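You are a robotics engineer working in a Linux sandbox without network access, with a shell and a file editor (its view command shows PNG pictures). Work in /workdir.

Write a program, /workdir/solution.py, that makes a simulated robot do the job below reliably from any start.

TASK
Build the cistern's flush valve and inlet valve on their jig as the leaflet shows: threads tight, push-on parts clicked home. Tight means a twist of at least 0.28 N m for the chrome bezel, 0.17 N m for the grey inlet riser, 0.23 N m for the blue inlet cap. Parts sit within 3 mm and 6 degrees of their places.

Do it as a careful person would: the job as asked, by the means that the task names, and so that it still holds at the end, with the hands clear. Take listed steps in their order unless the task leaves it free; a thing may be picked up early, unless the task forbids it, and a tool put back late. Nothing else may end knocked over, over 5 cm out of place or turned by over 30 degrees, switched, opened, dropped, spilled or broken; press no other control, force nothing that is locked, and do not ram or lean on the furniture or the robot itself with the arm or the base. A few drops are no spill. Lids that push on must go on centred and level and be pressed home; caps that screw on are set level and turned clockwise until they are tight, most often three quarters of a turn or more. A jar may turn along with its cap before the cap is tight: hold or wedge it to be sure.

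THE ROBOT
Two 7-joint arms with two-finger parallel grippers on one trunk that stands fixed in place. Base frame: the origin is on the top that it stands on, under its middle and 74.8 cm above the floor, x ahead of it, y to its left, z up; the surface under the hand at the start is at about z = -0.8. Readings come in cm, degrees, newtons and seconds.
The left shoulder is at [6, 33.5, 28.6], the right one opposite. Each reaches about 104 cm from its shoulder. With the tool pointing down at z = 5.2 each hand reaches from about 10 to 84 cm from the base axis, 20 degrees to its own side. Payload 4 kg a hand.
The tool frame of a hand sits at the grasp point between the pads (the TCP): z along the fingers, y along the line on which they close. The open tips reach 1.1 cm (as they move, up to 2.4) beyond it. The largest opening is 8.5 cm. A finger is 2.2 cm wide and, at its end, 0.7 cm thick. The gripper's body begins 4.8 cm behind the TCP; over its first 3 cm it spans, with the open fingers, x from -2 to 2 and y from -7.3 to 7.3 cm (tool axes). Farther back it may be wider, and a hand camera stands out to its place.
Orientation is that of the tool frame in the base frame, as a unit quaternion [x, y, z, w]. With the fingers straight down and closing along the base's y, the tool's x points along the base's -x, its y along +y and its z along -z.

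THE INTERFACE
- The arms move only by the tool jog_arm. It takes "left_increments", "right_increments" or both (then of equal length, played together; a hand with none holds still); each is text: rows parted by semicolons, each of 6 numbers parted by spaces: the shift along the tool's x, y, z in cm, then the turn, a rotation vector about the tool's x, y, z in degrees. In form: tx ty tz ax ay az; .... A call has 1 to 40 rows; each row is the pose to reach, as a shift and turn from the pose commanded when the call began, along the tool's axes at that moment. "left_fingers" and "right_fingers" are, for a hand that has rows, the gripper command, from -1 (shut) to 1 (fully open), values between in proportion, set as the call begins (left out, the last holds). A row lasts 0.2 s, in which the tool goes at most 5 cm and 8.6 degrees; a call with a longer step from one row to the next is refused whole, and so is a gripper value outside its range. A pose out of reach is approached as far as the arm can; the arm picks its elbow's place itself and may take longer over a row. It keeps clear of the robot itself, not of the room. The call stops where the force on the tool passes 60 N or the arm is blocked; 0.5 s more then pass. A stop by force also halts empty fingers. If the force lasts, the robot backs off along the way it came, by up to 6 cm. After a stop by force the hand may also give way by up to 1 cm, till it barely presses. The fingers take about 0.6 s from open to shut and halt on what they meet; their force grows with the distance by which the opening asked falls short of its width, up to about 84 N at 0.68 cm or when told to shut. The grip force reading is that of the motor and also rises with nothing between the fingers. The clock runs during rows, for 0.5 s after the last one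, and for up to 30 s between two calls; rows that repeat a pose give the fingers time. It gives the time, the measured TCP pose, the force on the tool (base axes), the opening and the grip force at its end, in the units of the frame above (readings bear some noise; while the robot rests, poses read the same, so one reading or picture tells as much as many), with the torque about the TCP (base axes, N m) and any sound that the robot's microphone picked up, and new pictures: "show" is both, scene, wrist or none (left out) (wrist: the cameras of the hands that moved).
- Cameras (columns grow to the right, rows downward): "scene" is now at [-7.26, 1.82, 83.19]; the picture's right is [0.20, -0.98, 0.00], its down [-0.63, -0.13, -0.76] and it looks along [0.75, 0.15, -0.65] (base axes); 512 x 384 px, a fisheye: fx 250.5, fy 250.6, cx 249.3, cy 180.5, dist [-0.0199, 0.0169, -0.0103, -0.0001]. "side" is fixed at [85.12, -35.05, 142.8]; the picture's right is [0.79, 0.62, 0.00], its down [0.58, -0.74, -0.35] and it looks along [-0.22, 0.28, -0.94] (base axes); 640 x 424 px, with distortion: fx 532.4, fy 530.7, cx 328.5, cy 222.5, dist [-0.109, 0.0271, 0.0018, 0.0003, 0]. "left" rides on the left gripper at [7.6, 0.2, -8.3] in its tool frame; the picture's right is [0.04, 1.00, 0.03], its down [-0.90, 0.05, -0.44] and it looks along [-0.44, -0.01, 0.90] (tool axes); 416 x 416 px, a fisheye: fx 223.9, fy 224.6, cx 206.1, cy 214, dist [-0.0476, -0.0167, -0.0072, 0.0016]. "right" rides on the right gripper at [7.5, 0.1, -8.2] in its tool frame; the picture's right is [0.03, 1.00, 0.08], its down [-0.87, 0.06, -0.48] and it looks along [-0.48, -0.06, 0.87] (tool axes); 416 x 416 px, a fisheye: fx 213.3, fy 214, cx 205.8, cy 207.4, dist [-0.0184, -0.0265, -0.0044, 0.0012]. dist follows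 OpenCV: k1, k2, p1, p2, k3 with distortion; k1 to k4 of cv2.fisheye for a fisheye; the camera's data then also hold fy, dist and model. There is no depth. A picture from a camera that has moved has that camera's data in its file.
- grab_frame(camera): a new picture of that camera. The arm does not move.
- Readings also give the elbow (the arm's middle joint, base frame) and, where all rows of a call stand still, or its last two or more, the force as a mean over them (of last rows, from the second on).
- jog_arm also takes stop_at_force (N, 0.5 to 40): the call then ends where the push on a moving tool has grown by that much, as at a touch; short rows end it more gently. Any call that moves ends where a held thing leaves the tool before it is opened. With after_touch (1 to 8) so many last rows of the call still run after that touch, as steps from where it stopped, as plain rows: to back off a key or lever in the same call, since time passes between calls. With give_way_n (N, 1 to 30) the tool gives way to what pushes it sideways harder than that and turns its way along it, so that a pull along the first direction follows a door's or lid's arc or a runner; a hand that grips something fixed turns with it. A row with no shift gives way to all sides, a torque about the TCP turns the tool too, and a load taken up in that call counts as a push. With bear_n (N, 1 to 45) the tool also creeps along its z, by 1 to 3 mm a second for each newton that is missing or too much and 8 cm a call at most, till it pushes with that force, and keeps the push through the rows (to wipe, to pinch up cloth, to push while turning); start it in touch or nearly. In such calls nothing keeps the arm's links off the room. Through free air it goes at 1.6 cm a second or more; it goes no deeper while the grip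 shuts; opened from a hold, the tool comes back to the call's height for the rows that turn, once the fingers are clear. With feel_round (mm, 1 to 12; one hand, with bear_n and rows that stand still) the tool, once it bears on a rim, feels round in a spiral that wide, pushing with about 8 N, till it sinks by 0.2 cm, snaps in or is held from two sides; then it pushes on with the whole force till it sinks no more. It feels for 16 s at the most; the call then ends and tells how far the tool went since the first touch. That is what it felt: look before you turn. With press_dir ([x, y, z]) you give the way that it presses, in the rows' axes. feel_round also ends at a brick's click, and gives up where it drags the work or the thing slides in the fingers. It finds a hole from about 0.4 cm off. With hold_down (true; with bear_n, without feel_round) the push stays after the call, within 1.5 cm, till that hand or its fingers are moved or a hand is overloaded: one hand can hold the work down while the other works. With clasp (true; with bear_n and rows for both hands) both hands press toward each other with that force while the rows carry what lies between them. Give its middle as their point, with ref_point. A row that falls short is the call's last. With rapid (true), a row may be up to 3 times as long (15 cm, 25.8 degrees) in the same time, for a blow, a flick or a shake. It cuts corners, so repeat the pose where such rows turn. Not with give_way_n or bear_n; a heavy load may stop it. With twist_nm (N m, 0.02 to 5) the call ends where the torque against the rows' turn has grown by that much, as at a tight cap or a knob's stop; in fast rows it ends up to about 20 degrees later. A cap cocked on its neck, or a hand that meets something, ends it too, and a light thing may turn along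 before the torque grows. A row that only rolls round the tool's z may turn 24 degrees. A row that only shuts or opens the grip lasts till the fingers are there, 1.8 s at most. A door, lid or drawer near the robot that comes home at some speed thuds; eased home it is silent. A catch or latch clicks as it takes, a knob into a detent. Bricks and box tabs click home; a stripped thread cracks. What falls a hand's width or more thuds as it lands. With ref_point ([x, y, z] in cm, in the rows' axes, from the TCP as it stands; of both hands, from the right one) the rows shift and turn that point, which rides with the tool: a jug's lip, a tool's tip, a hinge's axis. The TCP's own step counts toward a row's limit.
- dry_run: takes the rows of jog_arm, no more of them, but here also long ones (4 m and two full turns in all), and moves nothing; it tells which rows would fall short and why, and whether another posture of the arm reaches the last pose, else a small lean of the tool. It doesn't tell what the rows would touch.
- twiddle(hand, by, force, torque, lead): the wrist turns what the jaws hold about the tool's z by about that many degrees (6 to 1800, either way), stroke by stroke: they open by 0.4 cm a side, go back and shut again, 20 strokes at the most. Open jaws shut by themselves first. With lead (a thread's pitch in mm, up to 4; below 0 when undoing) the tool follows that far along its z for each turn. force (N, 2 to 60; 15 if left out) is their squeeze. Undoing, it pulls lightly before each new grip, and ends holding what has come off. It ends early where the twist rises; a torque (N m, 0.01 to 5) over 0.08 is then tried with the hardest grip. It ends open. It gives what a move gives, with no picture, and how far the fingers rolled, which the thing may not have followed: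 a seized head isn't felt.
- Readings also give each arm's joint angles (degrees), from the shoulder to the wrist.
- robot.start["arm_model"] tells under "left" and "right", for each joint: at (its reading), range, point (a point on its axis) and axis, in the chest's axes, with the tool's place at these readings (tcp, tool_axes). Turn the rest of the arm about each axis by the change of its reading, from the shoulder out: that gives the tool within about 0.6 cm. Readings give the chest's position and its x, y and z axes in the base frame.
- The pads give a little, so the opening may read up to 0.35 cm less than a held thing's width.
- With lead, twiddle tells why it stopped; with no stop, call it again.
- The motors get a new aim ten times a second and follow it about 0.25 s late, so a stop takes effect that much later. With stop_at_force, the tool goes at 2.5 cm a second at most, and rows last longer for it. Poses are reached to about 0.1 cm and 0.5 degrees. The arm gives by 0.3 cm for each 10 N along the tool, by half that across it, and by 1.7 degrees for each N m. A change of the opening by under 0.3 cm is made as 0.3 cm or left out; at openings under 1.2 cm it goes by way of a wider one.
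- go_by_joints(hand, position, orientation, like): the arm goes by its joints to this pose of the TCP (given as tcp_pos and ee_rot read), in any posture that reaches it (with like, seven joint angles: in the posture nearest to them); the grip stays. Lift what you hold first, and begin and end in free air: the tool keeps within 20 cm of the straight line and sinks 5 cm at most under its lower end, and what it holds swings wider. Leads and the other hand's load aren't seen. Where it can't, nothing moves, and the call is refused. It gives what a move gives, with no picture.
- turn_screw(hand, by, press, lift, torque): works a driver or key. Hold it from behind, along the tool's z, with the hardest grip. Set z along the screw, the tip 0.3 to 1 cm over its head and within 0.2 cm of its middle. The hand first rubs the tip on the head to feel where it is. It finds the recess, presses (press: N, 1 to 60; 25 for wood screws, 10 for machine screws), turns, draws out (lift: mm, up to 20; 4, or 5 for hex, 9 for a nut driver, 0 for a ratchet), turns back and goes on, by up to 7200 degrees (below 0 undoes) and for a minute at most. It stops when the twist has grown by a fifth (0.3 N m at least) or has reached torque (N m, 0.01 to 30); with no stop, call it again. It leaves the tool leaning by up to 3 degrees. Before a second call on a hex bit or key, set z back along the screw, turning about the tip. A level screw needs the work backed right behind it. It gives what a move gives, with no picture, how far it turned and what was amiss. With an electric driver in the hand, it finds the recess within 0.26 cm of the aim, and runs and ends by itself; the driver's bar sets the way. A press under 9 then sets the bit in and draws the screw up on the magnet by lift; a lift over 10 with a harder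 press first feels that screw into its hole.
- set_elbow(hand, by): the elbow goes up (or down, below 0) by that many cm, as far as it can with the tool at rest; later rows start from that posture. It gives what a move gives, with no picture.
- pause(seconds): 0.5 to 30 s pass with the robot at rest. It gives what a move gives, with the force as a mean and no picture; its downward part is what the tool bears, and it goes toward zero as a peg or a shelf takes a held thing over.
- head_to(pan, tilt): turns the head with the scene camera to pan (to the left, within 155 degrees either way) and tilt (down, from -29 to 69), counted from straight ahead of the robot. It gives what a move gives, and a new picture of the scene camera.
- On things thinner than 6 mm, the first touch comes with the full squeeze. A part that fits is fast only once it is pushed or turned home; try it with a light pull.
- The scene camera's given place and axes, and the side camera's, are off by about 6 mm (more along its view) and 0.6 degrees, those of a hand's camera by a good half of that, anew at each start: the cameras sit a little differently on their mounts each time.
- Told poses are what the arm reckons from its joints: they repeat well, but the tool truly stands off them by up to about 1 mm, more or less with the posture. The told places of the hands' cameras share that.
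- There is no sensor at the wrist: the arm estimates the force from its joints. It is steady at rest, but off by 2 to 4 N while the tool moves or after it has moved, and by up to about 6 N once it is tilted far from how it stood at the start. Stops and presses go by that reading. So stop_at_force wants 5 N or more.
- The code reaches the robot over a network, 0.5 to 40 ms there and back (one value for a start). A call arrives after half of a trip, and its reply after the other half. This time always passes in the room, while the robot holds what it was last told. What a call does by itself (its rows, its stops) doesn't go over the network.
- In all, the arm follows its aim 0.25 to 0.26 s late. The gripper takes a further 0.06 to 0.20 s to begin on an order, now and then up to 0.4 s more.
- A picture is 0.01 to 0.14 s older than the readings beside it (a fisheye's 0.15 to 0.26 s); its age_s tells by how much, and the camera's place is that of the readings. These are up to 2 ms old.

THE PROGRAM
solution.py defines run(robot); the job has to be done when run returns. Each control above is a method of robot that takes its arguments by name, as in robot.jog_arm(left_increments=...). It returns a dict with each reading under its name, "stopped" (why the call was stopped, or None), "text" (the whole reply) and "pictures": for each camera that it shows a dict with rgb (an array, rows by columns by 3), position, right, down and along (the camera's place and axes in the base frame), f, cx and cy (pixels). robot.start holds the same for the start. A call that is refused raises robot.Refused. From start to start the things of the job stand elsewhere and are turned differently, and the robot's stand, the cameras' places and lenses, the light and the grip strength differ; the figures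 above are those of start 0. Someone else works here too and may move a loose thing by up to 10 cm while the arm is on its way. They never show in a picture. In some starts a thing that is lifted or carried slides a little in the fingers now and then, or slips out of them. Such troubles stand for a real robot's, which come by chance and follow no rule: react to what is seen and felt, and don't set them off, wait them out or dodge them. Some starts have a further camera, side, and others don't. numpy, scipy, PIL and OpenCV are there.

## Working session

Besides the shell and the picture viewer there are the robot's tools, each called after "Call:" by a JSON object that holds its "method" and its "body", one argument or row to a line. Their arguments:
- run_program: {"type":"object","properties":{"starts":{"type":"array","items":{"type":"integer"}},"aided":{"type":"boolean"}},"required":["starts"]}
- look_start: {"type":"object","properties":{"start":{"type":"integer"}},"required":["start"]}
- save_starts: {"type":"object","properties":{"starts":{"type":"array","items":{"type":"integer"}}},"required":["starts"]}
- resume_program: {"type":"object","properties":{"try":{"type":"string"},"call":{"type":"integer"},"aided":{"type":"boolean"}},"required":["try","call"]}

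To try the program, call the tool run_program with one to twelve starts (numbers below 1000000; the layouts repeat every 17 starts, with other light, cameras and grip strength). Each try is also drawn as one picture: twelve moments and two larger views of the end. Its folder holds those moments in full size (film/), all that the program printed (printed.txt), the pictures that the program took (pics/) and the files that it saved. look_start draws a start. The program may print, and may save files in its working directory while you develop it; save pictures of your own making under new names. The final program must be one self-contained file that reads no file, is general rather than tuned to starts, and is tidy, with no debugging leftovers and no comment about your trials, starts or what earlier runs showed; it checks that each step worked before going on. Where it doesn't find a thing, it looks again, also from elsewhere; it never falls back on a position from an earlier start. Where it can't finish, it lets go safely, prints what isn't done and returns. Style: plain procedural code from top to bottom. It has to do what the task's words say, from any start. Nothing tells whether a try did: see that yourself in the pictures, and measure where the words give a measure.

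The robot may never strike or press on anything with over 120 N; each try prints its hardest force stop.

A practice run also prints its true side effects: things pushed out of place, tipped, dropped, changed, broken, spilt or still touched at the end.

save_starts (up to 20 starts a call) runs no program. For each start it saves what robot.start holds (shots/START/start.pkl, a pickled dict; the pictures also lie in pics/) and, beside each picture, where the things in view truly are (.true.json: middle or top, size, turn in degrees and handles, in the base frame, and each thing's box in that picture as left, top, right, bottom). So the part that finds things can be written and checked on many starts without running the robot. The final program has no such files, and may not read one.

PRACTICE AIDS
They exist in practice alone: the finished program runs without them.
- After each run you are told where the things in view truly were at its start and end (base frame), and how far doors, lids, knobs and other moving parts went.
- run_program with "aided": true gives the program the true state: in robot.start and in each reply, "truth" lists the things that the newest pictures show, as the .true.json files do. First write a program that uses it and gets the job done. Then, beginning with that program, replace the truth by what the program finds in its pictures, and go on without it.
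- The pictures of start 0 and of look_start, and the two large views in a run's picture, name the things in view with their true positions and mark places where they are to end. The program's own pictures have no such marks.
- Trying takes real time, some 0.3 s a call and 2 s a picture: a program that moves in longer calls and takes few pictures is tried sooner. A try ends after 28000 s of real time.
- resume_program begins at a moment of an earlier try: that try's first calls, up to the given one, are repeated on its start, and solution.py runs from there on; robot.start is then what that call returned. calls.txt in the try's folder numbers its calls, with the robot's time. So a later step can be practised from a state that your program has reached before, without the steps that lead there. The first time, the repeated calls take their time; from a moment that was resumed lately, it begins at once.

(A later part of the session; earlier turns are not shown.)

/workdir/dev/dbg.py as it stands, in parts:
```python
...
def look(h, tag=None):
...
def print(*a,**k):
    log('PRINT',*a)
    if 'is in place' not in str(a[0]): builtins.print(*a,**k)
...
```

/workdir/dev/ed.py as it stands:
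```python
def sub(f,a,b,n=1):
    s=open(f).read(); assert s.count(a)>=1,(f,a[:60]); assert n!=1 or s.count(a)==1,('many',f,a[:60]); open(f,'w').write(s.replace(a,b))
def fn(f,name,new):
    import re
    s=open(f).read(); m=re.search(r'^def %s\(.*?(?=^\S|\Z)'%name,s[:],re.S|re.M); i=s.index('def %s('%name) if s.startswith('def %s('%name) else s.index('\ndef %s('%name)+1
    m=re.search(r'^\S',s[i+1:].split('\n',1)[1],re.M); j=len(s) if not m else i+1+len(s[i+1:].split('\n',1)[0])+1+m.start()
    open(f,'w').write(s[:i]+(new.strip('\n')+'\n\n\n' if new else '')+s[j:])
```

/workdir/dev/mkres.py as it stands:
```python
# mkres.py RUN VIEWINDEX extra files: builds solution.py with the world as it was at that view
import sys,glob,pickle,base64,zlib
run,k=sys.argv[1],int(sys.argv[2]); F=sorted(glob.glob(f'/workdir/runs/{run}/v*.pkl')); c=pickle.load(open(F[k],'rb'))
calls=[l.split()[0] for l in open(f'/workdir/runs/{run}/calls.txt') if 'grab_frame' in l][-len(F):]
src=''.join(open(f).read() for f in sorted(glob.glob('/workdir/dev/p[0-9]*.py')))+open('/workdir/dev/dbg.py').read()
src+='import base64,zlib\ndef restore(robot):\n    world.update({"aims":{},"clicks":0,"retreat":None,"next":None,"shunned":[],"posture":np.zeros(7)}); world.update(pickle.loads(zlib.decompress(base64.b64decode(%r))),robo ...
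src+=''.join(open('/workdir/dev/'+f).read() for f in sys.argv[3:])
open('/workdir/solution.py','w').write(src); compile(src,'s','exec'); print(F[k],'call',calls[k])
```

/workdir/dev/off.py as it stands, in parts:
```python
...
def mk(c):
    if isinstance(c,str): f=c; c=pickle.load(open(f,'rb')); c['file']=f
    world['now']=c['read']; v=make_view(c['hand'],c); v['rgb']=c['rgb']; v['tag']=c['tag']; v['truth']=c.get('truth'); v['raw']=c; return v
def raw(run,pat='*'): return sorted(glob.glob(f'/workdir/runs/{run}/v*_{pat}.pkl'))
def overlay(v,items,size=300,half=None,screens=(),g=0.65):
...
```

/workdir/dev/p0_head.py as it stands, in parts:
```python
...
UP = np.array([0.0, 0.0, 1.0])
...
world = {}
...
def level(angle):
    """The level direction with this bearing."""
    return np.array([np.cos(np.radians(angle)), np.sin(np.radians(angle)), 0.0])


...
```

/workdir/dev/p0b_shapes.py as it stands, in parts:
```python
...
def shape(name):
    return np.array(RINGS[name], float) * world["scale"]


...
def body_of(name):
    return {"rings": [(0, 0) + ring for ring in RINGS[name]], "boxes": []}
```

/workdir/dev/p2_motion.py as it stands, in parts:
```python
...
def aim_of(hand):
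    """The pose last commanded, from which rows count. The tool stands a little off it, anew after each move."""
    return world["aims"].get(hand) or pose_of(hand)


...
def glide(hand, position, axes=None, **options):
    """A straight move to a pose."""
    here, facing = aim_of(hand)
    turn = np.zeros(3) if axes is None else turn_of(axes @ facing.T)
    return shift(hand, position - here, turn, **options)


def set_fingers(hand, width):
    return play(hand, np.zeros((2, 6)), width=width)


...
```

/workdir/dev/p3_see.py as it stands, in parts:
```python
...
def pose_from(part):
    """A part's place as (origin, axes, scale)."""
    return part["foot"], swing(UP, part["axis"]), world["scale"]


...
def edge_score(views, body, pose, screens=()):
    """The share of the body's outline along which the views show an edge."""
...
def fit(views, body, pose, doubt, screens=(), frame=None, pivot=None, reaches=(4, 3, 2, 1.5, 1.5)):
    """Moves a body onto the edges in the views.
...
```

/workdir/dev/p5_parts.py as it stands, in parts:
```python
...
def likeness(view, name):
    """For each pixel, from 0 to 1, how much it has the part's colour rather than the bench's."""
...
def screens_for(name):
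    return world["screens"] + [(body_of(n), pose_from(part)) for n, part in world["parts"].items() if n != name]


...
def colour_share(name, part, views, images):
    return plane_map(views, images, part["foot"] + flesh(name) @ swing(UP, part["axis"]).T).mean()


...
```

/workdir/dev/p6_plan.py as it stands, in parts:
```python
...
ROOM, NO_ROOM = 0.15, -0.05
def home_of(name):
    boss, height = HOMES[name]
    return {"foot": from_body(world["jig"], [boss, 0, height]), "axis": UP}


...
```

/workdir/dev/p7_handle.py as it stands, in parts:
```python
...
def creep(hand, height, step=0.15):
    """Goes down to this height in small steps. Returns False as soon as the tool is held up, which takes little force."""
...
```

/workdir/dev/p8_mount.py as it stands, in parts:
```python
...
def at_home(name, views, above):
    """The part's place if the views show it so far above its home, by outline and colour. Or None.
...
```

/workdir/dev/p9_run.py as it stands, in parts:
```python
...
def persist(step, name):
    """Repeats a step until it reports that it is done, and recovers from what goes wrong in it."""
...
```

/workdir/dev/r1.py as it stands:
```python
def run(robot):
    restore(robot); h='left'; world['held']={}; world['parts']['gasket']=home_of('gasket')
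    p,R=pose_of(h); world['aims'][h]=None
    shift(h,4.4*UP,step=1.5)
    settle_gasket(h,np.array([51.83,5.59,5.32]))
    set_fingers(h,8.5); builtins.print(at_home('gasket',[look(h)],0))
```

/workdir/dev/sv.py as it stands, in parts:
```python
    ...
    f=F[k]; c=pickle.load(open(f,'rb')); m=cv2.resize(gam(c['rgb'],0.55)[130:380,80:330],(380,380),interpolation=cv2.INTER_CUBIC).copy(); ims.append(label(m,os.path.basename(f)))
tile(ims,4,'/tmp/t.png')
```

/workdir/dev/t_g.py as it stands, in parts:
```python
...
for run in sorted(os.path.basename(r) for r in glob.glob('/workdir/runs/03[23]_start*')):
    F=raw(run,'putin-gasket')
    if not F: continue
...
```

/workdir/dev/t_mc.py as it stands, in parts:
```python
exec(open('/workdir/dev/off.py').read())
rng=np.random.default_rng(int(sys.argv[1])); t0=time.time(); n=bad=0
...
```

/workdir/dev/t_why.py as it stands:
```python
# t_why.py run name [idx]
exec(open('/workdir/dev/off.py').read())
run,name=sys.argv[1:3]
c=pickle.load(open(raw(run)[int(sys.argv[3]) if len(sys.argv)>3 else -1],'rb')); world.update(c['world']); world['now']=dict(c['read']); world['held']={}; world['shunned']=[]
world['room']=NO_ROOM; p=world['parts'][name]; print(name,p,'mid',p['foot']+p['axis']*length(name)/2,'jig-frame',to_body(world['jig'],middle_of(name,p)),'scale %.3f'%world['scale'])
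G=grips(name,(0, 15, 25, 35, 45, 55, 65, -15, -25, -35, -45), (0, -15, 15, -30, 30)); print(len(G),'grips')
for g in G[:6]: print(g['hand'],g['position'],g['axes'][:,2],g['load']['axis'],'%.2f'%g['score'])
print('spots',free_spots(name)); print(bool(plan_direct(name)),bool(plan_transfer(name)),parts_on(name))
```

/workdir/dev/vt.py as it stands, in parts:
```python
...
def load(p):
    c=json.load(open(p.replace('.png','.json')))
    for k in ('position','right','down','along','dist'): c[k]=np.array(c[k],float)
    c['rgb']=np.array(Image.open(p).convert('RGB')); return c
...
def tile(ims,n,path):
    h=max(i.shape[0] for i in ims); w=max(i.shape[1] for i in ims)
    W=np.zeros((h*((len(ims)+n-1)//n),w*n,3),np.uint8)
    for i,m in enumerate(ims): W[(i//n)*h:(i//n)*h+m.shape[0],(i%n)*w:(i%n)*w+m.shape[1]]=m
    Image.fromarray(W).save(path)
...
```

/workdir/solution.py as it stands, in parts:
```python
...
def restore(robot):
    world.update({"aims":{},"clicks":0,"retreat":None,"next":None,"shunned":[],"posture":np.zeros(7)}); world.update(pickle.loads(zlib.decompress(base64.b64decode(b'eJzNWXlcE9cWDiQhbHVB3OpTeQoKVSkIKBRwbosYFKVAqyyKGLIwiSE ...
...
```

Call:
{"method": "resume_program", "body": {
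  "try": "033_start199",
  "call": 103,
  "aided": true
}}

```text
start 199: the program ran to its end; ended at 255 s after 22 calls; force stops 0; side effects: none; picture: runs/036_start199/film.png
truly, at the start (base frame, cm): black base gasket middle [71.4, 30.7, -0.2]; red flush seal middle [98.7, 22.9, -0.2]; white overflow tube middle [52.6, 13.3, 4.3], turned -113.0 degrees; blue float middle [39.0, 9.7, 1.1], turned -65.0 degrees; green centre button middle [68.3, 4.4, 1.8], turned 21.0 degrees; black float cup middle [24.7, 4.1, 1.3], turned 148.0 degrees; yellow inlet filter middle [25.3, -3.4, 1.0], turned -122.0 degrees; orange diaphragm middle [19.5, 23.0, -0.2], turned -111.0 degrees; grey valve seat middle [59.4, 23.3, 1.5], turned -134.0 degrees; white valve tower middle [81.3, 16.2, 2.1], turned -134.0 degrees; chrome bezel middle [53.9, -4.0, 0.4], turned -52.0 degrees; teal ring button middle [84.2, 30.7, 0.1], turned -66.0 degrees; grey inlet riser middle [28.4, -10.4, 7.5], turned -167.0 degrees; blue inlet cap middle [51.3, 25.6, 1.0], turned 60.0 degrees; leaflet middle [60.4, -21.7, 12.4], turned -166.0 degrees
truly, at the end (base frame, cm): black base gasket middle [52.2, 5.2, 3.2]; red flush seal middle [98.7, 22.9, -0.2]; white overflow tube middle [52.6, 13.3, 4.3], turned -113.0 degrees; blue float middle [39.0, 9.7, 1.1], turned -65.0 degrees; green centre button middle [68.3, 4.4, 1.8], turned 21.0 degrees; black float cup middle [24.7, 4.1, 1.3], turned 148.0 degrees; yellow inlet filter middle [25.3, -3.4, 1.0], turned -122.0 degrees; orange diaphragm middle [19.5, 23.0, -0.2], turned -111.0 degrees; grey valve seat middle [59.4, 23.3, 1.5], turned -134.0 degrees; white valve tower middle [81.3, 16.2, 2.1], turned -134.0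 degrees; chrome bezel middle [53.9, -4.0, 0.4], turned -52.0 degrees; teal ring button middle [84.2, 30.7, 0.1], turned -66.0 degrees; grey inlet riser middle [28.4, -10.4, 7.5], turned -167.0 degrees; blue inlet cap middle [51.3, 25.6, 1.0], turned 60.0 degrees; leaflet middle [60.4, -21.7, 12.4], turned -166.0 degrees
{'foot': array([51.92,  5.66,  2.49]), 'axis': array([-0.01,  0.01,  1.  ]), 'score': np.float64(0.49241307585328115)}
```

```bash
cd /workdir/dev && export OMP_NUM_THREADS=1 OPENBLAS_NUM_THREADS=1; cut -c1-150 ../runs/036_start199/log.txt; cat > /tmp/a.py <<'E'
exec(open('/workdir/dev/off.py').read())
ims=[]
for f in raw('036_start199')+[raw('033_start200','putin-gasket')[1]]:
    c=pickle.load(open(f,'rb')); world.update(c['world']); v=mk(c)
    name='gasket'; screens, body, home = screens_for(name), body_of(name), home_of(name)
    pose = fit([v], body, pose_from(home), (0.15, 0.15, 0.1, 1.5, 1.5, 0, 0), screens)
    part = {"foot": pose[0], "axis": pose[1][:, 2]}
    print(edge_score([v],body,pose,screens),colour_share(name,part,[v],[likeness(v,name)]),colour_share(name,part,[v],[v['free']]))
    ims.append(overlay(v,[(body,pose)],380,60,screens,0.5))
    v2=dict(v,rgb=np.dstack([likeness(v,name)*255]*3).astype(np.uint8)); ims.append(overlay(v2,[(body,pose)],380,60,screens,1))
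tile(ims[::2]+ims[1::2],4,'/tmp/t.png')
E
python3 /tmp/a.py
```

```text
   _run_code t236 l [51.78  5.64  9.95]  F [ 1.1 -0.4  0.1] Tz-0.18 w 1.25 0.0 e[-4  5  6]  
   wait<look<settle_gasket t238 l [51.8   5.63  9.86]  F [ 1.1 -0.4  0. ] Tz-0.17 w 1.25 0.1 e[-2  4 -3]  
 at_home gasket NO
  TRUTH gasket [52.2, 5.2, 7.7] tilt None yaw None 8.4 h8.58 
   set_fingers<settle_gasket t239 l [51.8   5.63  9.85]  F [ 1.1 -0.4  0.1] Tz-0.18 w 0.0 83.8 e[-2  4 -4]  
   glide<settle_gasket t240 l [51.86  5.57  6.29]  F [ 0.7 -0.7 -0.4] Tz0.03 w 0.0 83.4 e[ 3 -2 -3]  
   creep<settle_gasket t241 l [51.88  5.59  6.02]  F [ 0.  -0.1  0.8] Tz0.12 w 0.0 83.0 e[5 0 0]  
   creep<settle_gasket t242 l [51.84  5.6   5.7 ]  F [-0.7 -1.3 -0.1] Tz0.11 w 0.0 83.8 e[ 1  1 -2]  
   creep<settle_gasket t242 l [51.86  5.59  5.42]  F [ 0.3 -0.3  0.5] Tz0.11 w 0.0 83.4 e[3 0 0]  
   creep<settle_gasket t243 l [51.87  5.58  5.13]  F [0.6 0.9 0.5] Tz0.15 w 0.0 83.3 e[ 4 -1  1]  
   creep<settle_gasket t244 l [51.87  5.61  4.84]  F [ 1.3 -0.2  2.6] Tz0.17 w 0.0 0.4 e[4 2 2]  
   creep<settle_gasket t245 l [51.92  5.63  4.56]  F [ 3.3 -1.3  2. ] Tz0.07 w 0.16 0.0 e[9 4 4]  
   creep<settle_gasket t245 l [51.88  5.64  4.51]  F [ 3.3 -1.2  2.6] Tz0.09 w 0.19 0.1 e[0 0 0] the held thing left the tool; the commanded pose is n
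   glide<creep t246 l [51.9   5.67  4.47]  F [ 2.9 -1.2  3.4] Tz0.12 w 0.19 0.0 e[7 8 5]  
   glide<settle_gasket t247 l [51.8   5.54  5.53]  F [-0.8  0.5  1.5] Tz-0.15 w 0.19 0.1 e[-3 -5  1]  
   set_fingers<settle_gasket t248 l [51.81  5.48  5.73]  F [ 0.7 -0.4  3.9] Tz-0.11 w 2.4 0.1 e[ -2 -11  21]  
   set_fingers<settle_gasket t250 l [51.85  5.67  5.61]  F [ 0.8 -0.4  2.6] Tz0.02 w 0.24 0.1 e[2 8 9]  
   glide<settle_gasket t251 l [51.8   5.63  9.88]  F [0.2 0.4 0.3] Tz-0.16 w 1.31 0.1 e[-2  4 -1]  
   wait<look<settle_gasket t252 l [51.81  5.62  9.87]  F [0.3 0.5 0.2] Tz-0.16 w 1.31 0.0 e[-1  3 -2]  
 at_home gasket [ 0.1   0.03 -0.03] [-0.52  0.37 57.  ] score 0.48
  TRUTH gasket [52.2, 5.2, 3.2] tilt None yaw None 3.8 h3.78 err [-0.23  0.48 -0.38]
   set_fingers<_run_code t254 l [51.81  5.62  9.87]  F [0.2 0.4 0.2] Tz-0.16 w 8.51 0.0 e[-1  3 -2]  
   wait<look<_run_code t255 l [51.81  5.62  9.87]  F [0.3 0.4 0.2] Tz-0.15 w 8.51 0.1 e[-1  3 -2]  
 at_home gasket [ 0.05  0.01 -0.03] [-0.4   0.31 57.  ] score 0.49
  TRUTH gasket [52.2, 5.2, 3.2] tilt None yaw None 3.8 h3.78 err [-0.28  0.46 -0.38]
0.29585450078807635 0.43511847 0.8308933
0.48138838479128776 0.81580526 0.85258526
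0.49241307585328115 0.9714687 0.9900992
0.6590749916308516 0.9892913 0.9900992
```

View /tmp/t.png

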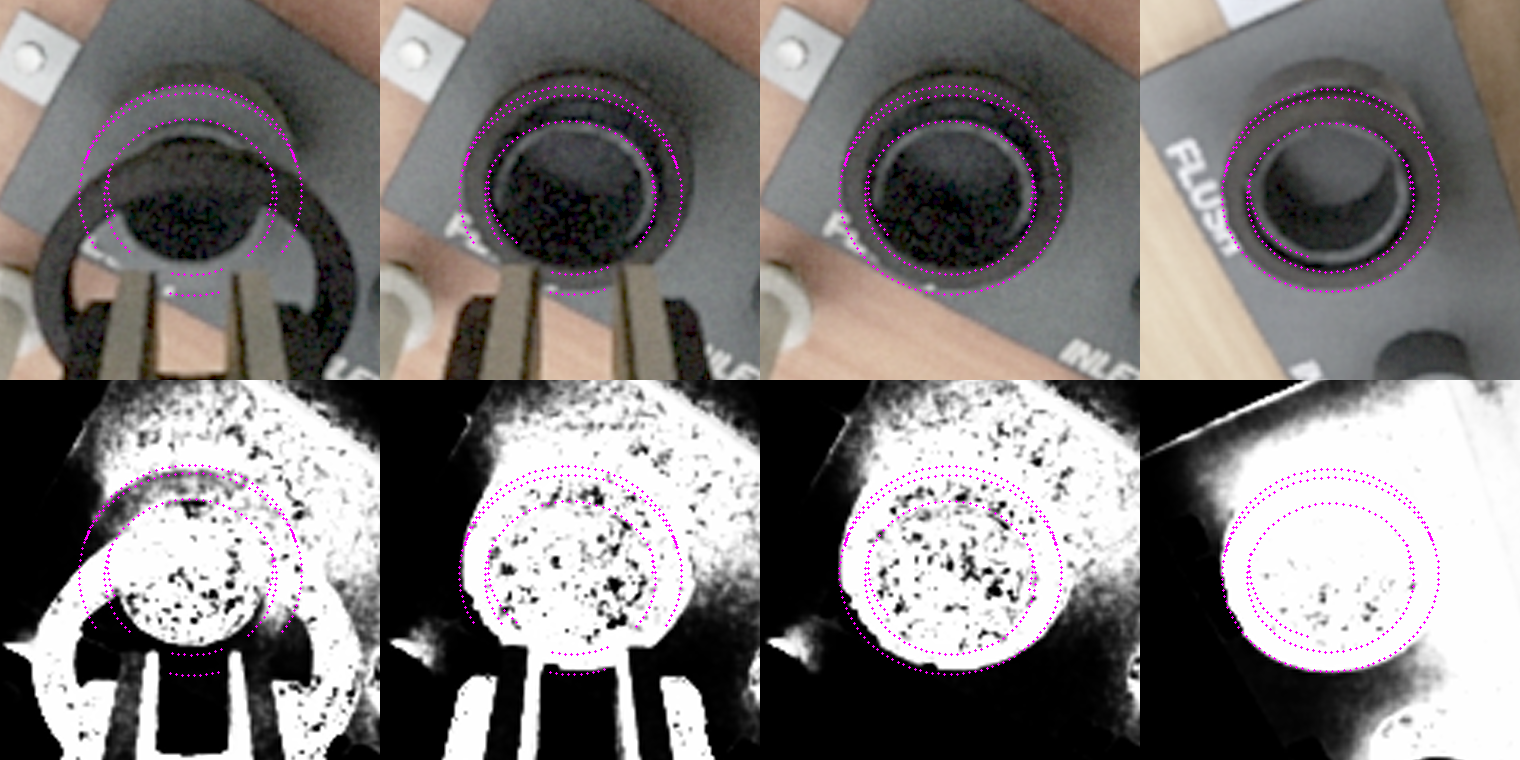

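```bash
cd /workdir/dev && export OMP_NUM_THREADS=1 OPENBLAS_NUM_THREADS=1; cat > t_g.py <<'E'
exec(open('/workdir/dev/off.py').read())
def ah(name,views,above=0):
    screens, body, home = screens_for(name), body_of(name), home_of(name)
    pose = fit(views, body, pose_from(home), (0.15, 0.15, 0.1, 1.5, 1.5, 0, 0), screens)
    e=edge_score(views, body, pose, screens); alt=[]
    for way in range(0,360,45):
        p=fit(views, body, (pose[0]+0.55*level(way)+0.3*UP,)+pose[1:], (0.2, 0.2, 0.02, 1.5, 1.5, 0, 0), screens)
        alt.append((round(edge_score(views, body, p, screens),2),round(np.linalg.norm((p[0]-pose[0])[:2]),2)))
    far=[a for a in alt if a[1]>0.3]
    return 'e%.2f best alt %s far %s'%(e,np.array(max(alt)),np.array(max(far)) if far else None)
for run in sorted(os.path.basename(r) for r in glob.glob('/workdir/runs/03[23]_start*')):
    F=raw(run,'putin-gasket')
    if not F: continue
    c=pickle.load(open(F[1],'rb')); world.update(c['world']); v=mk(c)
    print(run,'true',ah('gasket',[v]))
for run,k in (('034_start199',3),('035_start199',3),('036_start199',1),('036_start199',2)):
    c=pickle.load(open(raw(run)[k],'rb')); world.update(c['world']); print(run,ah('gasket',[mk(c)]))
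E
python3 t_g.py
```

```text
032_start170 true e0.70 best alt [0.64 0.31] far [0.64 0.31]
032_start173 true e0.63 best alt [0.59 0.29] far [0.37 0.55]
032_start176 true e0.73 best alt [0.45 0.57] far [0.45 0.57]
032_start178 true e0.70 best alt [0.64 0.35] far [0.64 0.35]
032_start179 true e0.71 best alt [0.65 0.33] far [0.65 0.33]
032_start180 true e0.71 best alt [0.63 0.36] far [0.63 0.36]
032_start181 true e0.64 best alt [0.6  0.34] far [0.6  0.34]
032_start182 true e0.73 best alt [0.71 0.31] far [0.71 0.31]
032_start183 true e0.57 best alt [0.57 0.39] far [0.57 0.39]
032_start185 true e0.70 best alt [0.66 0.35] far [0.66 0.35]
032_start186 true e0.68 best alt [0.49 0.43] far [0.49 0.43]
033_start187 true e0.71 best alt [0.65 0.32] far [0.65 0.32]
033_start188 true e0.61 best alt [0.46 0.62] far [0.46 0.62]
033_start189 true e0.66 best alt [0.47 0.5 ] far [0.47 0.5 ]
033_start191 true e0.69 best alt [0.52 0.45] far [0.52 0.45]
033_start192 true e0.68 best alt [0.68 0.29] far [0.45 0.42]
033_start193 true e0.63 best alt [0.65 0.32] far [0.65 0.32]
033_start194 true e0.66 best alt [0.49 0.5 ] far [0.49 0.5 ]
033_start197 true e0.70 best alt [0.51 0.4 ] far [0.51 0.4 ]
033_start199 true e0.34 best alt [0.28 0.43] far [0.28 0.43]
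033_start200 true e0.66 best alt [0.58 0.29] far [0.4  0.45]
033_start201 true e0.65 best alt [0.51 0.46] far [0.51 0.46]
033_start202 true e0.65 best alt [0.7  0.26] far [0.41 0.42]
034_start199 e0.27 best alt [0.23 0.55] far [0.23 0.55]
035_start199 e0.44 best alt [0.55 0.72] far [0.55 0.72]
036_start199 e0.48 best alt [0.45 0.54] far [0.45 0.54]
036_start199 e0.49 best alt [0.47 0.36] far [0.47 0.36]
```

```bash
cd /workdir/dev && export OMP_NUM_THREADS=1 OPENBLAS_NUM_THREADS=1; python3 - <<'E'
from ed import *
fn('p8_mount.py','settle_gasket','''
def settle_gasket(hand, rim):
    """Helps a gasket home that clings to a finger or lies askew. At rim, the finger tips touch the boss.

    The shut fingers are dipped into the boss, which strips the gasket off; then they nudge it to the middle.
    """
    above, axes = aim_of(hand)
    for _ in range(2):
        part = at_home("gasket", [look(hand)], 0.0)
        if part and part["score"] > 0.55:
            return
        glide(hand, rim + 1.0 * UP, width=0.3, step=1.5, hold=2)
        creep(hand, rim[2] - 0.9, 0.3)
        glide(hand, rim + 0.2 * UP)
        set_fingers(hand, 1.3)
        for way in range(0, 720, 90):
            glide(hand, rim + 0.2 * UP + (shape("gasket")[0, 2] - 1.62) * axes @ level(way))
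        glide(hand, rim + 0.2 * UP)
        glide(hand, above, step=1.5)
''')
E
python3 mkres.py 033_start199 20 r1.py
```

```text
/workdir/runs/033_start199/v020_putin-gasket.pkl call 95
```

Call:
{"method": "resume_program", "body": {
  "try": "033_start199",
  "call": 103,
  "aided": true
}}

```text
start 199: the program ran to its end; ended at 273 s after 48 calls; force stops 0; side effects: none; picture: runs/037_start199/film.png
truly, at the start (base frame, cm): black base gasket middle [71.4, 30.7, -0.2]; red flush seal middle [98.7, 22.9, -0.2]; white overflow tube middle [52.6, 13.3, 4.3], turned -113.0 degrees; blue float middle [39.0, 9.7, 1.1], turned -65.0 degrees; green centre button middle [68.3, 4.4, 1.8], turned 21.0 degrees; black float cup middle [24.7, 4.1, 1.3], turned 148.0 degrees; yellow inlet filter middle [25.3, -3.4, 1.0], turned -122.0 degrees; orange diaphragm middle [19.5, 23.0, -0.2], turned -111.0 degrees; grey valve seat middle [59.4, 23.3, 1.5], turned -134.0 degrees; white valve tower middle [81.3, 16.2, 2.1], turned -134.0 degrees; chrome bezel middle [53.9, -4.0, 0.4], turned -52.0 degrees; teal ring button middle [84.2, 30.7, 0.1], turned -66.0 degrees; grey inlet riser middle [28.4, -10.4, 7.5], turned -167.0 degrees; blue inlet cap middle [51.3, 25.6, 1.0], turned 60.0 degrees; leaflet middle [60.4, -21.7, 12.4], turned -166.0 degrees
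truly, at the end (base frame, cm): black base gasket middle [51.7, 5.7, 3.0]; red flush seal middle [98.7, 22.9, -0.2]; white overflow tube middle [52.6, 13.3, 4.3], turned -113.0 degrees; blue float middle [39.0, 9.7, 1.1], turned -65.0 degrees; green centre button middle [68.3, 4.4, 1.8], turned 21.0 degrees; black float cup middle [24.7, 4.1, 1.3], turned 148.0 degrees; yellow inlet filter middle [25.3, -3.4, 1.0], turned -122.0 degrees; orange diaphragm middle [19.5, 23.0, -0.2], turned -111.0 degrees; grey valve seat middle [59.4, 23.3, 1.5], turned -134.0 degrees; white valve tower middle [81.3, 16.2, 2.1], turned -134.0 degrees; chrome bezel middle [53.9, -4.0, 0.4], turned -52.0 degrees; teal ring button middle [84.2, 30.7, 0.1], turned -66.0 degrees; grey inlet riser middle [28.4, -10.4, 7.5], turned -167.0 degrees; blue inlet cap middle [51.3, 25.6, 1.0], turned 60.0 degrees; leaflet middle [60.4, -21.7, 12.4], turned -166.0 degrees
{'foot': array([51.86,  5.75,  2.58]), 'axis': array([ 0.02, -0.  ,  1.  ]), 'score': np.float64(0.505169495972481)}
```

```bash
cd /workdir/dev && cut -c1-150 ../runs/037_start199/log.txt
```

```text
   _run_code t236 l [51.78  5.64  9.95]  F [ 1.1 -0.4  0.1] Tz-0.18 w 1.25 0.0 e[-4  5  6]  
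   wait<look<settle_gasket t238 l [51.8   5.63  9.86]  F [ 1.1 -0.4  0. ] Tz-0.17 w 1.25 0.1 e[-2  4 -3]  
 at_home gasket NO
  TRUTH gasket [52.2, 5.2, 7.7] tilt None yaw None 8.4 h8.58 
   glide<settle_gasket t239 l [51.81  5.63  6.26]  F [ 0.3 -0.8  0.5] Tz-0.03 w 0.0 18.1 e[-2  4 -6]  
   creep<settle_gasket t240 l [51.82  5.63  5.97]  F [ 0.5 -0.8  0. ] Tz0.16 w 0.0 18.0 e[-1  4 -5]  
   creep<settle_gasket t241 l [51.85  5.61  5.73]  F [-0.5 -0.2  1. ] Tz0.19 w 0.0 18.4 e[2 2 1]  
   creep<settle_gasket t241 l [51.88  5.59  5.34]  F [ 0.4 -1.1  1.7] Tz0.09 w 0.0 18.3 e[ 5  0 -8]  
   creep<settle_gasket t242 l [51.83  5.62  5.07]  F [2.1 0.2 0.9] Tz0.01 w 0.0 17.9 e[ 0  3 -5]  
   creep<settle_gasket t243 l [51.82  5.65  4.78]  F [1.8 0.3 0.9] Tz0.10 w 0.0 0.1 e[-1  6 -4]  
   creep<settle_gasket t244 l [51.81  5.67  4.45]  F [1.7 0.8 0.6] Tz0.09 w 0.0 18.5 e[-2  8 -7]  
   creep<settle_gasket t244 l [51.8   5.65  4.36]  F [1.5 0.7 0.6] Tz0.15 w 0.0 0.0 e[-3  6 -6]  
   glide<settle_gasket t245 l [51.83  5.63  5.51]  F [ 2.4 -0.4  0.1] Tz-0.25 w 0.0 18.7 e[ 0  4 -1]  
   set_fingers<settle_gasket t246 l [51.84  5.63  5.51]  F [ 2.1 -0.2  0.5] Tz-0.26 w 1.28 0.2 e[ 1  4 -1]  
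   glide<settle_gasket t247 l [52.15  5.3   5.51]  F [0.3 0.3 1.2] Tz-0.13 w 1.28 0.0 e[ 1  2 -1]  
   glide<settle_gasket t247 l [51.58  5.28  5.52]  F [-0.5  0.1  0.8] Tz-0.19 w 1.28 0.0 e[6 0 0]  
   glide<settle_gasket t248 l [51.54  5.91  5.47]  F [ 0.7 -0.2  1.2] Tz-0.09 w 1.28 0.1 e[ 2  1 -5]  
   glide<settle_gasket t249 l [52.16  5.92  5.48]  F [0.7 0.5 1. ] Tz0.06 w 1.28 0.1 e[ 2  2 -4]  
   glide<settle_gasket t250 l [52.18  5.34  5.45]  F [0.9 0.5 0.7] Tz0.03 w 1.28 0.0 e[ 4  6 -7]  
   glide<settle_gasket t250 l [51.57  5.26  5.57]  F [1.1 0.  0.4] Tz-0.16 w 1.28 0.0 e[ 5 -2  5]  
   glide<settle_gasket t251 l [51.43  5.92  5.49]  F [ 0.  -0.9  0.9] Tz-0.13 w 1.28 0.1 e[-9  2 -3]  
   glide<settle_gasket t252 l [52.11  5.89  5.52]  F [-0.7 -0.6  0.6] Tz-0.10 w 1.28 0.0 e[-3 -1  0]  
   glide<settle_gasket t252 l [51.86  5.62  5.5 ]  F [-1.4 -0.9  1.4] Tz-0.09 w 1.28 0.1 e[ 3  3 -2]  
   glide<settle_gasket t254 l [51.85  5.6   9.85]  F [ 0.5 -0.4  0.1] Tz-0.13 w 1.28 0.1 e[ 3  1 -4]  
   wait<look<settle_gasket t255 l [51.85  5.6   9.85]  F [ 0.5 -0.5  0.2] Tz-0.13 w 1.28 0.1 e[ 3  1 -4]  
 at_home gasket [ 0.05 -0.11  0.04] [-0.07 -0.2  57.  ] score 0.49
  TRUTH gasket [51.7, 5.7, 3.0] tilt None yaw None 3.3 h3.56 err [ 0.23 -0.16 -0.12]
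   glide<settle_gasket t256 l [51.84  5.64  6.27]  F [ 1.2  1.1 -0.5] Tz0.09 w 0.19 0.1 e[ 1  5 -5]  
   creep<settle_gasket t257 l [51.83  5.63  5.95]  F [1.  0.3 0.2] Tz0.16 w 0.19 0.0 e[ 0  4 -7]  
   creep<settle_gasket t258 l [51.81  5.64  5.74]  F [0.9 0.7 1.5] Tz0.12 w 0.19 0.0 e[-2  5  2]  
   creep<settle_gasket t258 l [51.88  5.62  5.4 ]  F [ 0.9 -1.9  1.6] Tz0.17 w 0.19 0.1 e[ 5  3 -2]  
   creep<settle_gasket t259 l [51.89  5.62  5.11]  F [ 1.  -0.3  3. ] Tz0.14 w 0.19 0.1 e[ 6  3 -1]  
   creep<settle_gasket t260 l [51.86  5.62  4.78]  F [ 1.2 -0.9  2.5] Tz0.15 w 0.19 0.1 e[ 3  3 -4]  
   creep<settle_gasket t260 l [51.78  5.6   4.46]  F [ 1.  -0.9  3.2] Tz0.17 w 0.19 0.1 e[-5  1 -6]  
   creep<settle_gasket t261 l [51.8   5.65  4.39]  F [ 0.6 -0.7  3.2] Tz0.15 w 0.19 0.1 e[-3  6 -3]  
   glide<settle_gasket t262 l [51.79  5.66  5.48]  F [ 0.5 -1.3  0. ] Tz-0.09 w 0.19 0.1 e[-4  7 -4]  
   set_fingers<settle_gasket t263 l [51.81  5.66  5.51]  F [ 0.2 -1.3  0.3] Tz-0.09 w 1.31 0.1 e[-2  7 -1]  
   glide<settle_gasket t264 l [52.16  5.32  5.49]  F [ 1.3 -0.4  0.6] Tz-0.06 w 1.31 0.0 e[ 2  4 -3]  
   glide<settle_gasket t265 l [51.54  5.32  5.5 ]  F [-0.7 -0.8  1.9] Tz-0.11 w 1.31 0.0 e[ 2  4 -2]  
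   glide<settle_gasket t265 l [51.52  5.93  5.48]  F [-0.8 -0.4  1.2] Tz-0.02 w 1.31 0.0 e[ 0  3 -4]  
   glide<settle_gasket t266 l [52.13  5.98  5.49]  F [-0.1 -0.3  2.3] Tz0.03 w 1.31 0.1 e[-1  8 -3]  
   glide<settle_gasket t267 l [52.13  5.39  5.49]  F [-1.  -0.1  1.7] Tz-0.03 w 1.31 0.1 e[-1 11 -3]  
   glide<settle_gasket t268 l [51.58  5.31  5.48]  F [ 0.2 -0.3  0.5] Tz0.00 w 1.31 0.1 e[ 6  3 -4]  
   glide<settle_gasket t268 l [51.53  5.98  5.53]  F [-0.3  0.3  0.6] Tz-0.09 w 1.31 0.0 e[1 8 1]  
   glide<settle_gasket t269 l [52.11  5.93  5.48]  F [ 0.7 -0.5  1.3] Tz-0.04 w 1.31 0.0 e[-3  3 -4]  
   glide<settle_gasket t270 l [51.83  5.64  5.46]  F [1.1 0.7 1.4] Tz-0.02 w 1.31 0.1 e[ 0  5 -6]  
   glide<settle_gasket t271 l [51.82  5.57  9.85]  F [ 0.3 -1.  -0.9] Tz-0.04 w 1.31 0.1 e[ 0 -2 -4]  
   set_fingers<_run_code t272 l [51.83  5.57  9.85]  F [ 0.2 -1.  -0.8] Tz-0.04 w 8.51 0.2 e[ 1 -2 -4]  
   wait<look<_run_code t273 l [51.83  5.57  9.85]  F [ 0.2 -1.1 -0.7] Tz-0.04 w 8.51 0.1 e[ 1 -2 -4]  
 at_home gasket [-0.01  0.1   0.06] [ 1.35 -0.12 56.98] score 0.51
  TRUTH gasket [51.7, 5.7, 3.0] tilt None yaw None 3.3 h3.56 err [ 0.17  0.05 -0.09]
```

```bash
cd /workdir/dev && export OMP_NUM_THREADS=1 OPENBLAS_NUM_THREADS=1; cat > r2.py <<'E'
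def run(robot):
    restore(robot); world['room']=ROOM; world['next']='button'
    persist(build_in,'button')
E
python3 mkres.py 033_start187 63 r2.py; (timeout 200 python3 t_mc.py 5 150 | tail -20)
```

```text
/workdir/runs/033_start187/v063_closeups-button.pkl call 656
bezel [-2.  17.9  1. ] [-0.  0. -1.]
button [19.2 -3.   1. ] [-0.6  0.8  0. ]
2 of 72
```

Call:
{"method": "resume_program", "body": {
  "try": "033_start187",
  "call": 656,
  "aided": true
}}

```text
start 187: the program crashed; ended at 1348 s after 109 calls; force stops 0; side effects: none; picture: runs/038_start187/film.png
truly, at the start (base frame, cm): black base gasket middle [36.0, -11.6, -0.5]; red flush seal middle [46.4, 11.6, -0.5]; white overflow tube middle [37.0, 3.8, 4.2], turned -126.0 degrees; blue float middle [20.7, -8.1, 0.9], turned 81.0 degrees; green centre button middle [60.3, 13.0, 1.6], turned 159.0 degrees; black float cup middle [69.4, 12.6, 1.1], turned -52.0 degrees; yellow inlet filter middle [62.4, -7.0, 0.8], turned 159.0 degrees; orange diaphragm middle [76.2, -6.3, -0.4], turned 134.0 degrees; grey valve seat middle [47.5, -6.6, 1.3], turned -80.0 degrees; white valve tower middle [15.6, 8.8, 2.0], turned 21.0 degrees; chrome bezel middle [96.5, 20.6, 0.2], turned 35.0 degrees; teal ring button middle [52.8, -14.4, -0.1], turned -126.0 degrees; grey inlet riser middle [79.1, 17.9, 7.5], turned 4.0 degrees; blue inlet cap middle [77.9, 4.1, 0.8], turned 86.0 degrees; leaflet middle [59.6, 33.1, 12.4], turned 10.0 degrees
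truly, at the end (base frame, cm): black base gasket middle [53.4, 5.6, 2.8]; red flush seal middle [53.4, 5.6, 4.5]; white overflow tube middle [53.4, 5.6, 8.4], turned -116.0 degrees; green centre button middle [60.3, 13.0, 1.6], turned 159.0 degrees; black float cup middle [69.4, 12.6, 1.1], turned -52.0 degrees; yellow inlet filter middle [62.4, -7.0, 0.8], turned 159.0 degrees; orange diaphragm middle [76.2, -6.3, -0.4], turned 134.0 degrees; grey valve seat middle [53.5, 5.6, 2.6], turned -70.0 degrees; white valve tower middle [53.5, 5.6, 9.8], turned -61.0 degrees; chrome bezel middle [53.5, 5.6, 15.3], turned 62.0 degrees; teal ring button middle [53.5, 5.6, 16.6], turned -116.0 degrees; grey inlet riser middle [79.1, 17.9, 7.5], turned 4.0 degrees; blue inlet cap middle [77.9, 4.1, 0.8], turned 86.0 degrees; leaflet middle [59.6, 33.1, 12.4], turned 10.0 degrees
At the button: no hand can get at the button.
At the button: no hand can get at the button.
At the button: no hand can get at the button.
At the button: no hand can get at the button.
At the button: no hand can get at the button.
At the button: no hand can get at the button.
At the button: no hand can get at the button.
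At the button: no hand can get at the button.
Traceback (most recent call last):
  File "solution.py", line 2109, in run
    persist(build_in,'button')
    ~~~~~~~^^^^^^^^^^^^^^^^^^^
  File "solution.py", line 1976, in persist
    raise Trouble("no way was found to deal with the %s" % name)
<run_path>.Trouble: no way was found to deal with the button
```

```bash
cd /workdir/dev && grep -v "go_joints" ../runs/038_start187/log.txt | cut -c1-150 | head -70
```

```text
PRINT At the button: no hand can get at the button.
   back_off<draw_back<recover t976 l [61.56 18.26 14.14]  F [-0.4  0.5  2.4] Tz-0.12 w 8.48 0.0 e[ 2 -1 -3]  
   glide<look_around<find_aga t977 l [61.56 18.34 17.16]  F [-1.3  1.1 -0.2] Tz-0.36 w 8.48 0.1 e[-2  5  3]  
   set_fingers<look_around<fi t978 l [61.54 18.3  17.17]  F [-1.4  1.  -0.1] Tz-0.34 w 8.48 0.0 e[-4  1  4]  
   set_fingers<look_around<fi t979 r [ 42.44 -23.15  66.13]  F [3.4 0.4 1.6] Tz0.05 w 8.51 0.2 e[ 3 -1  4]  
   wait<look<close_ups<look_a t981 l [63.83 17.13 14.13]  F [-2.4  1.2  1.2] Tz-0.12 w 8.48 0.0 e[ 0  1 -4]  
   wait<look<close_ups<look_a t998 l [50.07 16.69 14.7 ]  F [-2.1 -0.5  0. ] Tz-0.08 w 8.48 0.0 e[ 0 -3  0]  
 at_home button NO
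  TRUTH button [60.3, 13.0, 1.6] tilt 180 yaw 159.0 [-0.8, 4.0] h0.04 
PRINT At the button: no hand can get at the button.
   back_off<draw_back<recover t1026 l [50.07 16.69 14.7 ]  F [-2.1 -0.6  0. ] Tz-0.08 w 8.48 0.0 e[ 0 -3  0]  
   glide<look_around<find_aga t1026 l [50.08 16.7  17.13]  F [-1.3 -0.5 -0.9] Tz-0.28 w 8.48 0.2 e[-3  3  0]  
   set_fingers<look_around<fi t1027 l [50.08 16.7  17.13]  F [-1.2 -0.4 -0.9] Tz-0.30 w 8.48 0.1 e[-3  3  0]  
   set_fingers<look_around<fi t1028 r [ 42.44 -23.14  66.13]  F [ 3.5 -0.3  2.5] Tz0.11 w 8.51 0.0 e[3 0 4]  
   wait<look<close_ups<look_a t1039 l [61.52 18.26 14.23]  F [-1.1  0.2  1.4] Tz-0.06 w 8.48 0.0 e[-2  1  6]  
   wait<look<close_ups<look_a t1055 l [43.23 10.91 23.75]  F [-0.5 -2.6  1.1] Tz0.09 w 8.48 0.1 e[ 4 -1  4]  
 at_home button NO
  TRUTH button [60.3, 13.0, 1.6] tilt 180 yaw 159.0 [-0.8, 4.0] h0.04 
PRINT At the button: no hand can get at the button.
   back_off<draw_back<recover t1082 l [43.23 10.91 23.75]  F [-0.5 -2.5  1.2] Tz0.08 w 8.48 0.1 e[ 4 -1  0]  
   set_fingers<look_around<fi t1083 l [43.23 10.91 23.75]  F [-0.5 -2.5  1.1] Tz0.08 w 8.48 0.0 e[0 0 0]  
   set_fingers<look_around<fi t1084 r [ 42.44 -23.15  66.13]  F [ 3.6 -0.5  2.6] Tz0.13 w 8.51 0.0 e[ 3 -1  4]  
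   wait<look<close_ups<look_a t1102 l [64.84 15.96 14.2 ]  F [-1.1 -0.7 -0.3] Tz-0.11 w 8.48 0.3 e[ 3 -2  3]  
   wait<look<close_ups<look_a t1112 l [54.23 17.36 19.83]  F [-0.4 -0.5  2. ] Tz0.05 w 8.48 0.0 e[ 4 -4  2]  
   wait<look<close_ups<look_a t1123 l [60.26 12.95 25.11]  F [-0.1 -0.5  0.7] Tz-0.17 w 8.48 0.0 e[ 0  1 -2]  
 at_home button NO
  TRUTH button [60.3, 13.0, 1.6] tilt 180 yaw 159.0 [-0.8, 4.0] h0.04 
PRINT At the button: no hand can get at the button.
   back_off<draw_back<recover t1151 l [60.26 12.95 25.12]  F [-0.3 -0.4  0.5] Tz-0.17 w 8.48 0.0 e[ 0  1 -1]  
   set_fingers<look_around<fi t1152 l [60.26 12.95 25.12]  F [-0.2 -0.5  0.5] Tz-0.17 w 8.48 0.0 e[0 0 0]  
   set_fingers<look_around<fi t1153 r [ 42.44 -23.15  66.13]  F [ 3.5 -0.5  2.6] Tz0.15 w 8.51 0.0 e[ 3 -1  4]  
   wait<look<close_ups<look_a t1168 l [63.01 17.7  14.19]  F [-1.8 -0.7  1. ] Tz-0.13 w 8.48 0.0 e[3 2 2]  
   wait<look<close_ups<look_a t1186 l [45.62 15.32 20.43]  F [ 0.5 -0.7  0.7] Tz-0.11 w 8.48 0.0 e[4 0 0]  
 at_home button NO
  TRUTH button [60.3, 13.0, 1.6] tilt 180 yaw 159.0 [-0.8, 4.0] h0.04 
PRINT At the button: no hand can get at the button.
   back_off<draw_back<recover t1213 l [45.62 15.32 20.43]  F [ 0.5 -0.6  0.6] Tz-0.12 w 8.48 0.0 e[4 0 0]  
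   set_fingers<look_around<fi t1214 l [45.62 15.32 20.43]  F [ 0.5 -0.6  0.6] Tz-0.13 w 8.48 0.1 e[0 0 0]  
   set_fingers<look_around<fi t1215 r [ 42.43 -23.15  66.13]  F [ 3.5 -0.3  2.7] Tz0.12 w 8.51 0.1 e[ 2 -1  4]  
   wait<look<close_ups<look_a t1229 l [60.44 18.4  14.22]  F [0.3 1.5 0.9] Tz-0.19 w 8.48 0.1 e[-2  1  5]  
   wait<look<close_ups<look_a t1241 l [60.29 12.92 25.13]  F [-0.7 -0.9  1.2] Tz-0.10 w 8.48 0.2 e[5 0 0]  
 at_home button NO
  TRUTH button [60.3, 13.0, 1.6] tilt 180 yaw 159.0 [-0.8, 4.0] h0.04 
PRINT At the button: no hand can get at the button.
   back_off<draw_back<recover t1269 l [60.29 12.93 25.13]  F [-0.8 -1.   1.3] Tz-0.09 w 8.48 0.0 e[5 1 0]  
   set_fingers<look_around<fi t1270 l [60.29 12.93 25.13]  F [-0.6 -0.9  1.2] Tz-0.09 w 8.48 0.0 e[0 0 0]  
   set_fingers<look_around<fi t1271 r [ 42.44 -23.15  66.13]  F [ 3.3 -0.3  2.6] Tz0.12 w 8.51 0.0 e[ 3 -1  4]  
   wait<look<close_ups<look_a t1284 l [64.16 16.74 14.19]  F [-1.3  0.6  1.1] Tz-0.11 w 8.48 0.0 e[ 0 -5  2]  
   wait<look<close_ups<look_a t1295 l [50.99 17.28 27.32]  F [-2.2 -1.   0.9] Tz0.03 w 8.48 0.1 e[ 0 -4  0]  
 at_home button NO
  TRUTH button [60.3, 13.0, 1.6] tilt 180 yaw 159.0 [-0.8, 4.0] h0.04 
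PRINT At the button: no hand can get at the button.
   back_off<draw_back<recover t1324 l [50.99 17.28 27.31]  F [-2.4 -1.2  1. ] Tz0.04 w 8.48 0.0 e[ 0 -4 -1]  
   set_fingers<look_around<fi t1324 l [50.99 17.28 27.31]  F [-2.4 -1.2  0.8] Tz0.04 w 8.48 0.0 e[0 0 0]  
   set_fingers<look_around<fi t1325 r [ 42.44 -23.14  66.13]  F [ 3.  -0.1  2.5] Tz0.09 w 8.51 0.1 e[3 0 4]  
   wait<look<close_ups<look_a t1332 l [61.99 18.1  14.18]  F [-1.3  0.2  1.2] Tz-0.02 w 8.48 0.1 e[ 0 -2  1]  
   wait<look<close_ups<look_a t1348 l [43.16 12.41 23.71]  F [-0.7 -1.   2.4] Tz-0.05 w 8.48 0.0 e[ 9 -1  0]  
 at_home button NO
  TRUTH button [60.3, 13.0, 1.6] tilt 180 yaw 159.0 [-0.8, 4.0] h0.04 
PRINT At the button: no hand can get at the button.
```

```bash
cd /workdir/dev && export OMP_NUM_THREADS=1 OPENBLAS_NUM_THREADS=1; python3 t_why.py 033_start187 button 63; python3 t_why.py 033_start187 button 60 | tail -2; python3 t_why.py 038_start187 button 3; cat > /tmp/a.py <<'E'
exec(open('/workdir/dev/off.py').read())
for k in (60,63):
  c=pickle.load(open(raw('033_start187')[k],'rb')); print(len(c['world']['fixtures']), c['world']['mounted'])
E
python3 /tmp/a.py
```

```text
button {'foot': array([60.29, 12.95,  3.99]), 'axis': array([ 0.,  0., -1.]), 'score': np.float64(0.7177654494601012)} mid [60.29 12.95  1.56] jig-frame [3.03 7.13 1.52] scale 0.972
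0 grips
spots []
False False []
spots [array([ 26.  , -10.  ,   0.13]), array([31.  , 25.  ,  0.13]), array([47.  , 16.  ,  0.13])]
False True []
button {'foot': array([60.28, 12.93,  3.99]), 'axis': array([ 0.,  0., -1.]), 'score': np.float64(0.7059951621193534)} mid [60.28 12.93  1.56] jig-frame [3.02 7.11 1.52] scale 0.972
0 grips
spots []
False False []
18 ['gasket', 'seat', 'seal', 'tube', 'float', 'tower', 'bezel', 'ring']
27 ['gasket', 'seat', 'seal', 'tube', 'float', 'tower', 'bezel', 'ring']
```

```bash
cd /workdir/dev && sed -i "s/world\['next'\]='button'/world['next']='button'; world['fixtures']=world['fixtures'][:18]/" r2.py && python3 mkres.py 033_start187 63 r2.py
```

```text
/workdir/runs/033_start187/v063_closeups-button.pkl call 656
```

Call:
{"method": "resume_program", "body": {
  "try": "033_start187",
  "call": 656,
  "aided": true
}}

```text
start 187: the program ran to its end; ended at 1305 s after 206 calls; force stops 0; side effects: none; picture: runs/039_start187/film.png
truly, at the start (base frame, cm): black base gasket middle [36.0, -11.6, -0.5]; red flush seal middle [46.4, 11.6, -0.5]; white overflow tube middle [37.0, 3.8, 4.2], turned -126.0 degrees; blue float middle [20.7, -8.1, 0.9], turned 81.0 degrees; green centre button middle [60.3, 13.0, 1.6], turned 159.0 degrees; black float cup middle [69.4, 12.6, 1.1], turned -52.0 degrees; yellow inlet filter middle [62.4, -7.0, 0.8], turned 159.0 degrees; orange diaphragm middle [76.2, -6.3, -0.4], turned 134.0 degrees; grey valve seat middle [47.5, -6.6, 1.3], turned -80.0 degrees; white valve tower middle [15.6, 8.8, 2.0], turned 21.0 degrees; chrome bezel middle [96.5, 20.6, 0.2], turned 35.0 degrees; teal ring button middle [52.8, -14.4, -0.1], turned -126.0 degrees; grey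 inlet riser middle [79.1, 17.9, 7.5], turned 4.0 degrees; blue inlet cap middle [77.9, 4.1, 0.8], turned 86.0 degrees; leaflet middle [59.6, 33.1, 12.4], turned 10.0 degrees
truly, at the end (base frame, cm): green centre button middle [53.5, 5.5, 15.8], turned -139.0 degrees; black float cup middle [69.4, 12.6, 1.1], turned -52.0 degrees; yellow inlet filter middle [62.4, -7.0, 0.8], turned 159.0 degrees; orange diaphragm middle [76.2, -6.3, -0.4], turned 134.0 degrees; white valve tower middle [53.5, 5.6, 9.8], turned -61.0 degrees; chrome bezel middle [53.5, 5.6, 15.3], turned 62.0 degrees; teal ring button middle [53.5, 5.6, 16.6], turned -116.0 degrees; grey inlet riser middle [79.1, 17.9, 7.5], turned 4.0 degrees; blue inlet cap middle [77.9, 4.1, 0.8], turned 86.0 degrees; leaflet middle [59.6, 33.1, 12.4], turned 10.0 degrees
At the button: the button slipped out of the fingers.
At the button: the button is not where it was.
At the button: the fingers do not hold the button.
At the button: the button slipped out of the fingers.
```

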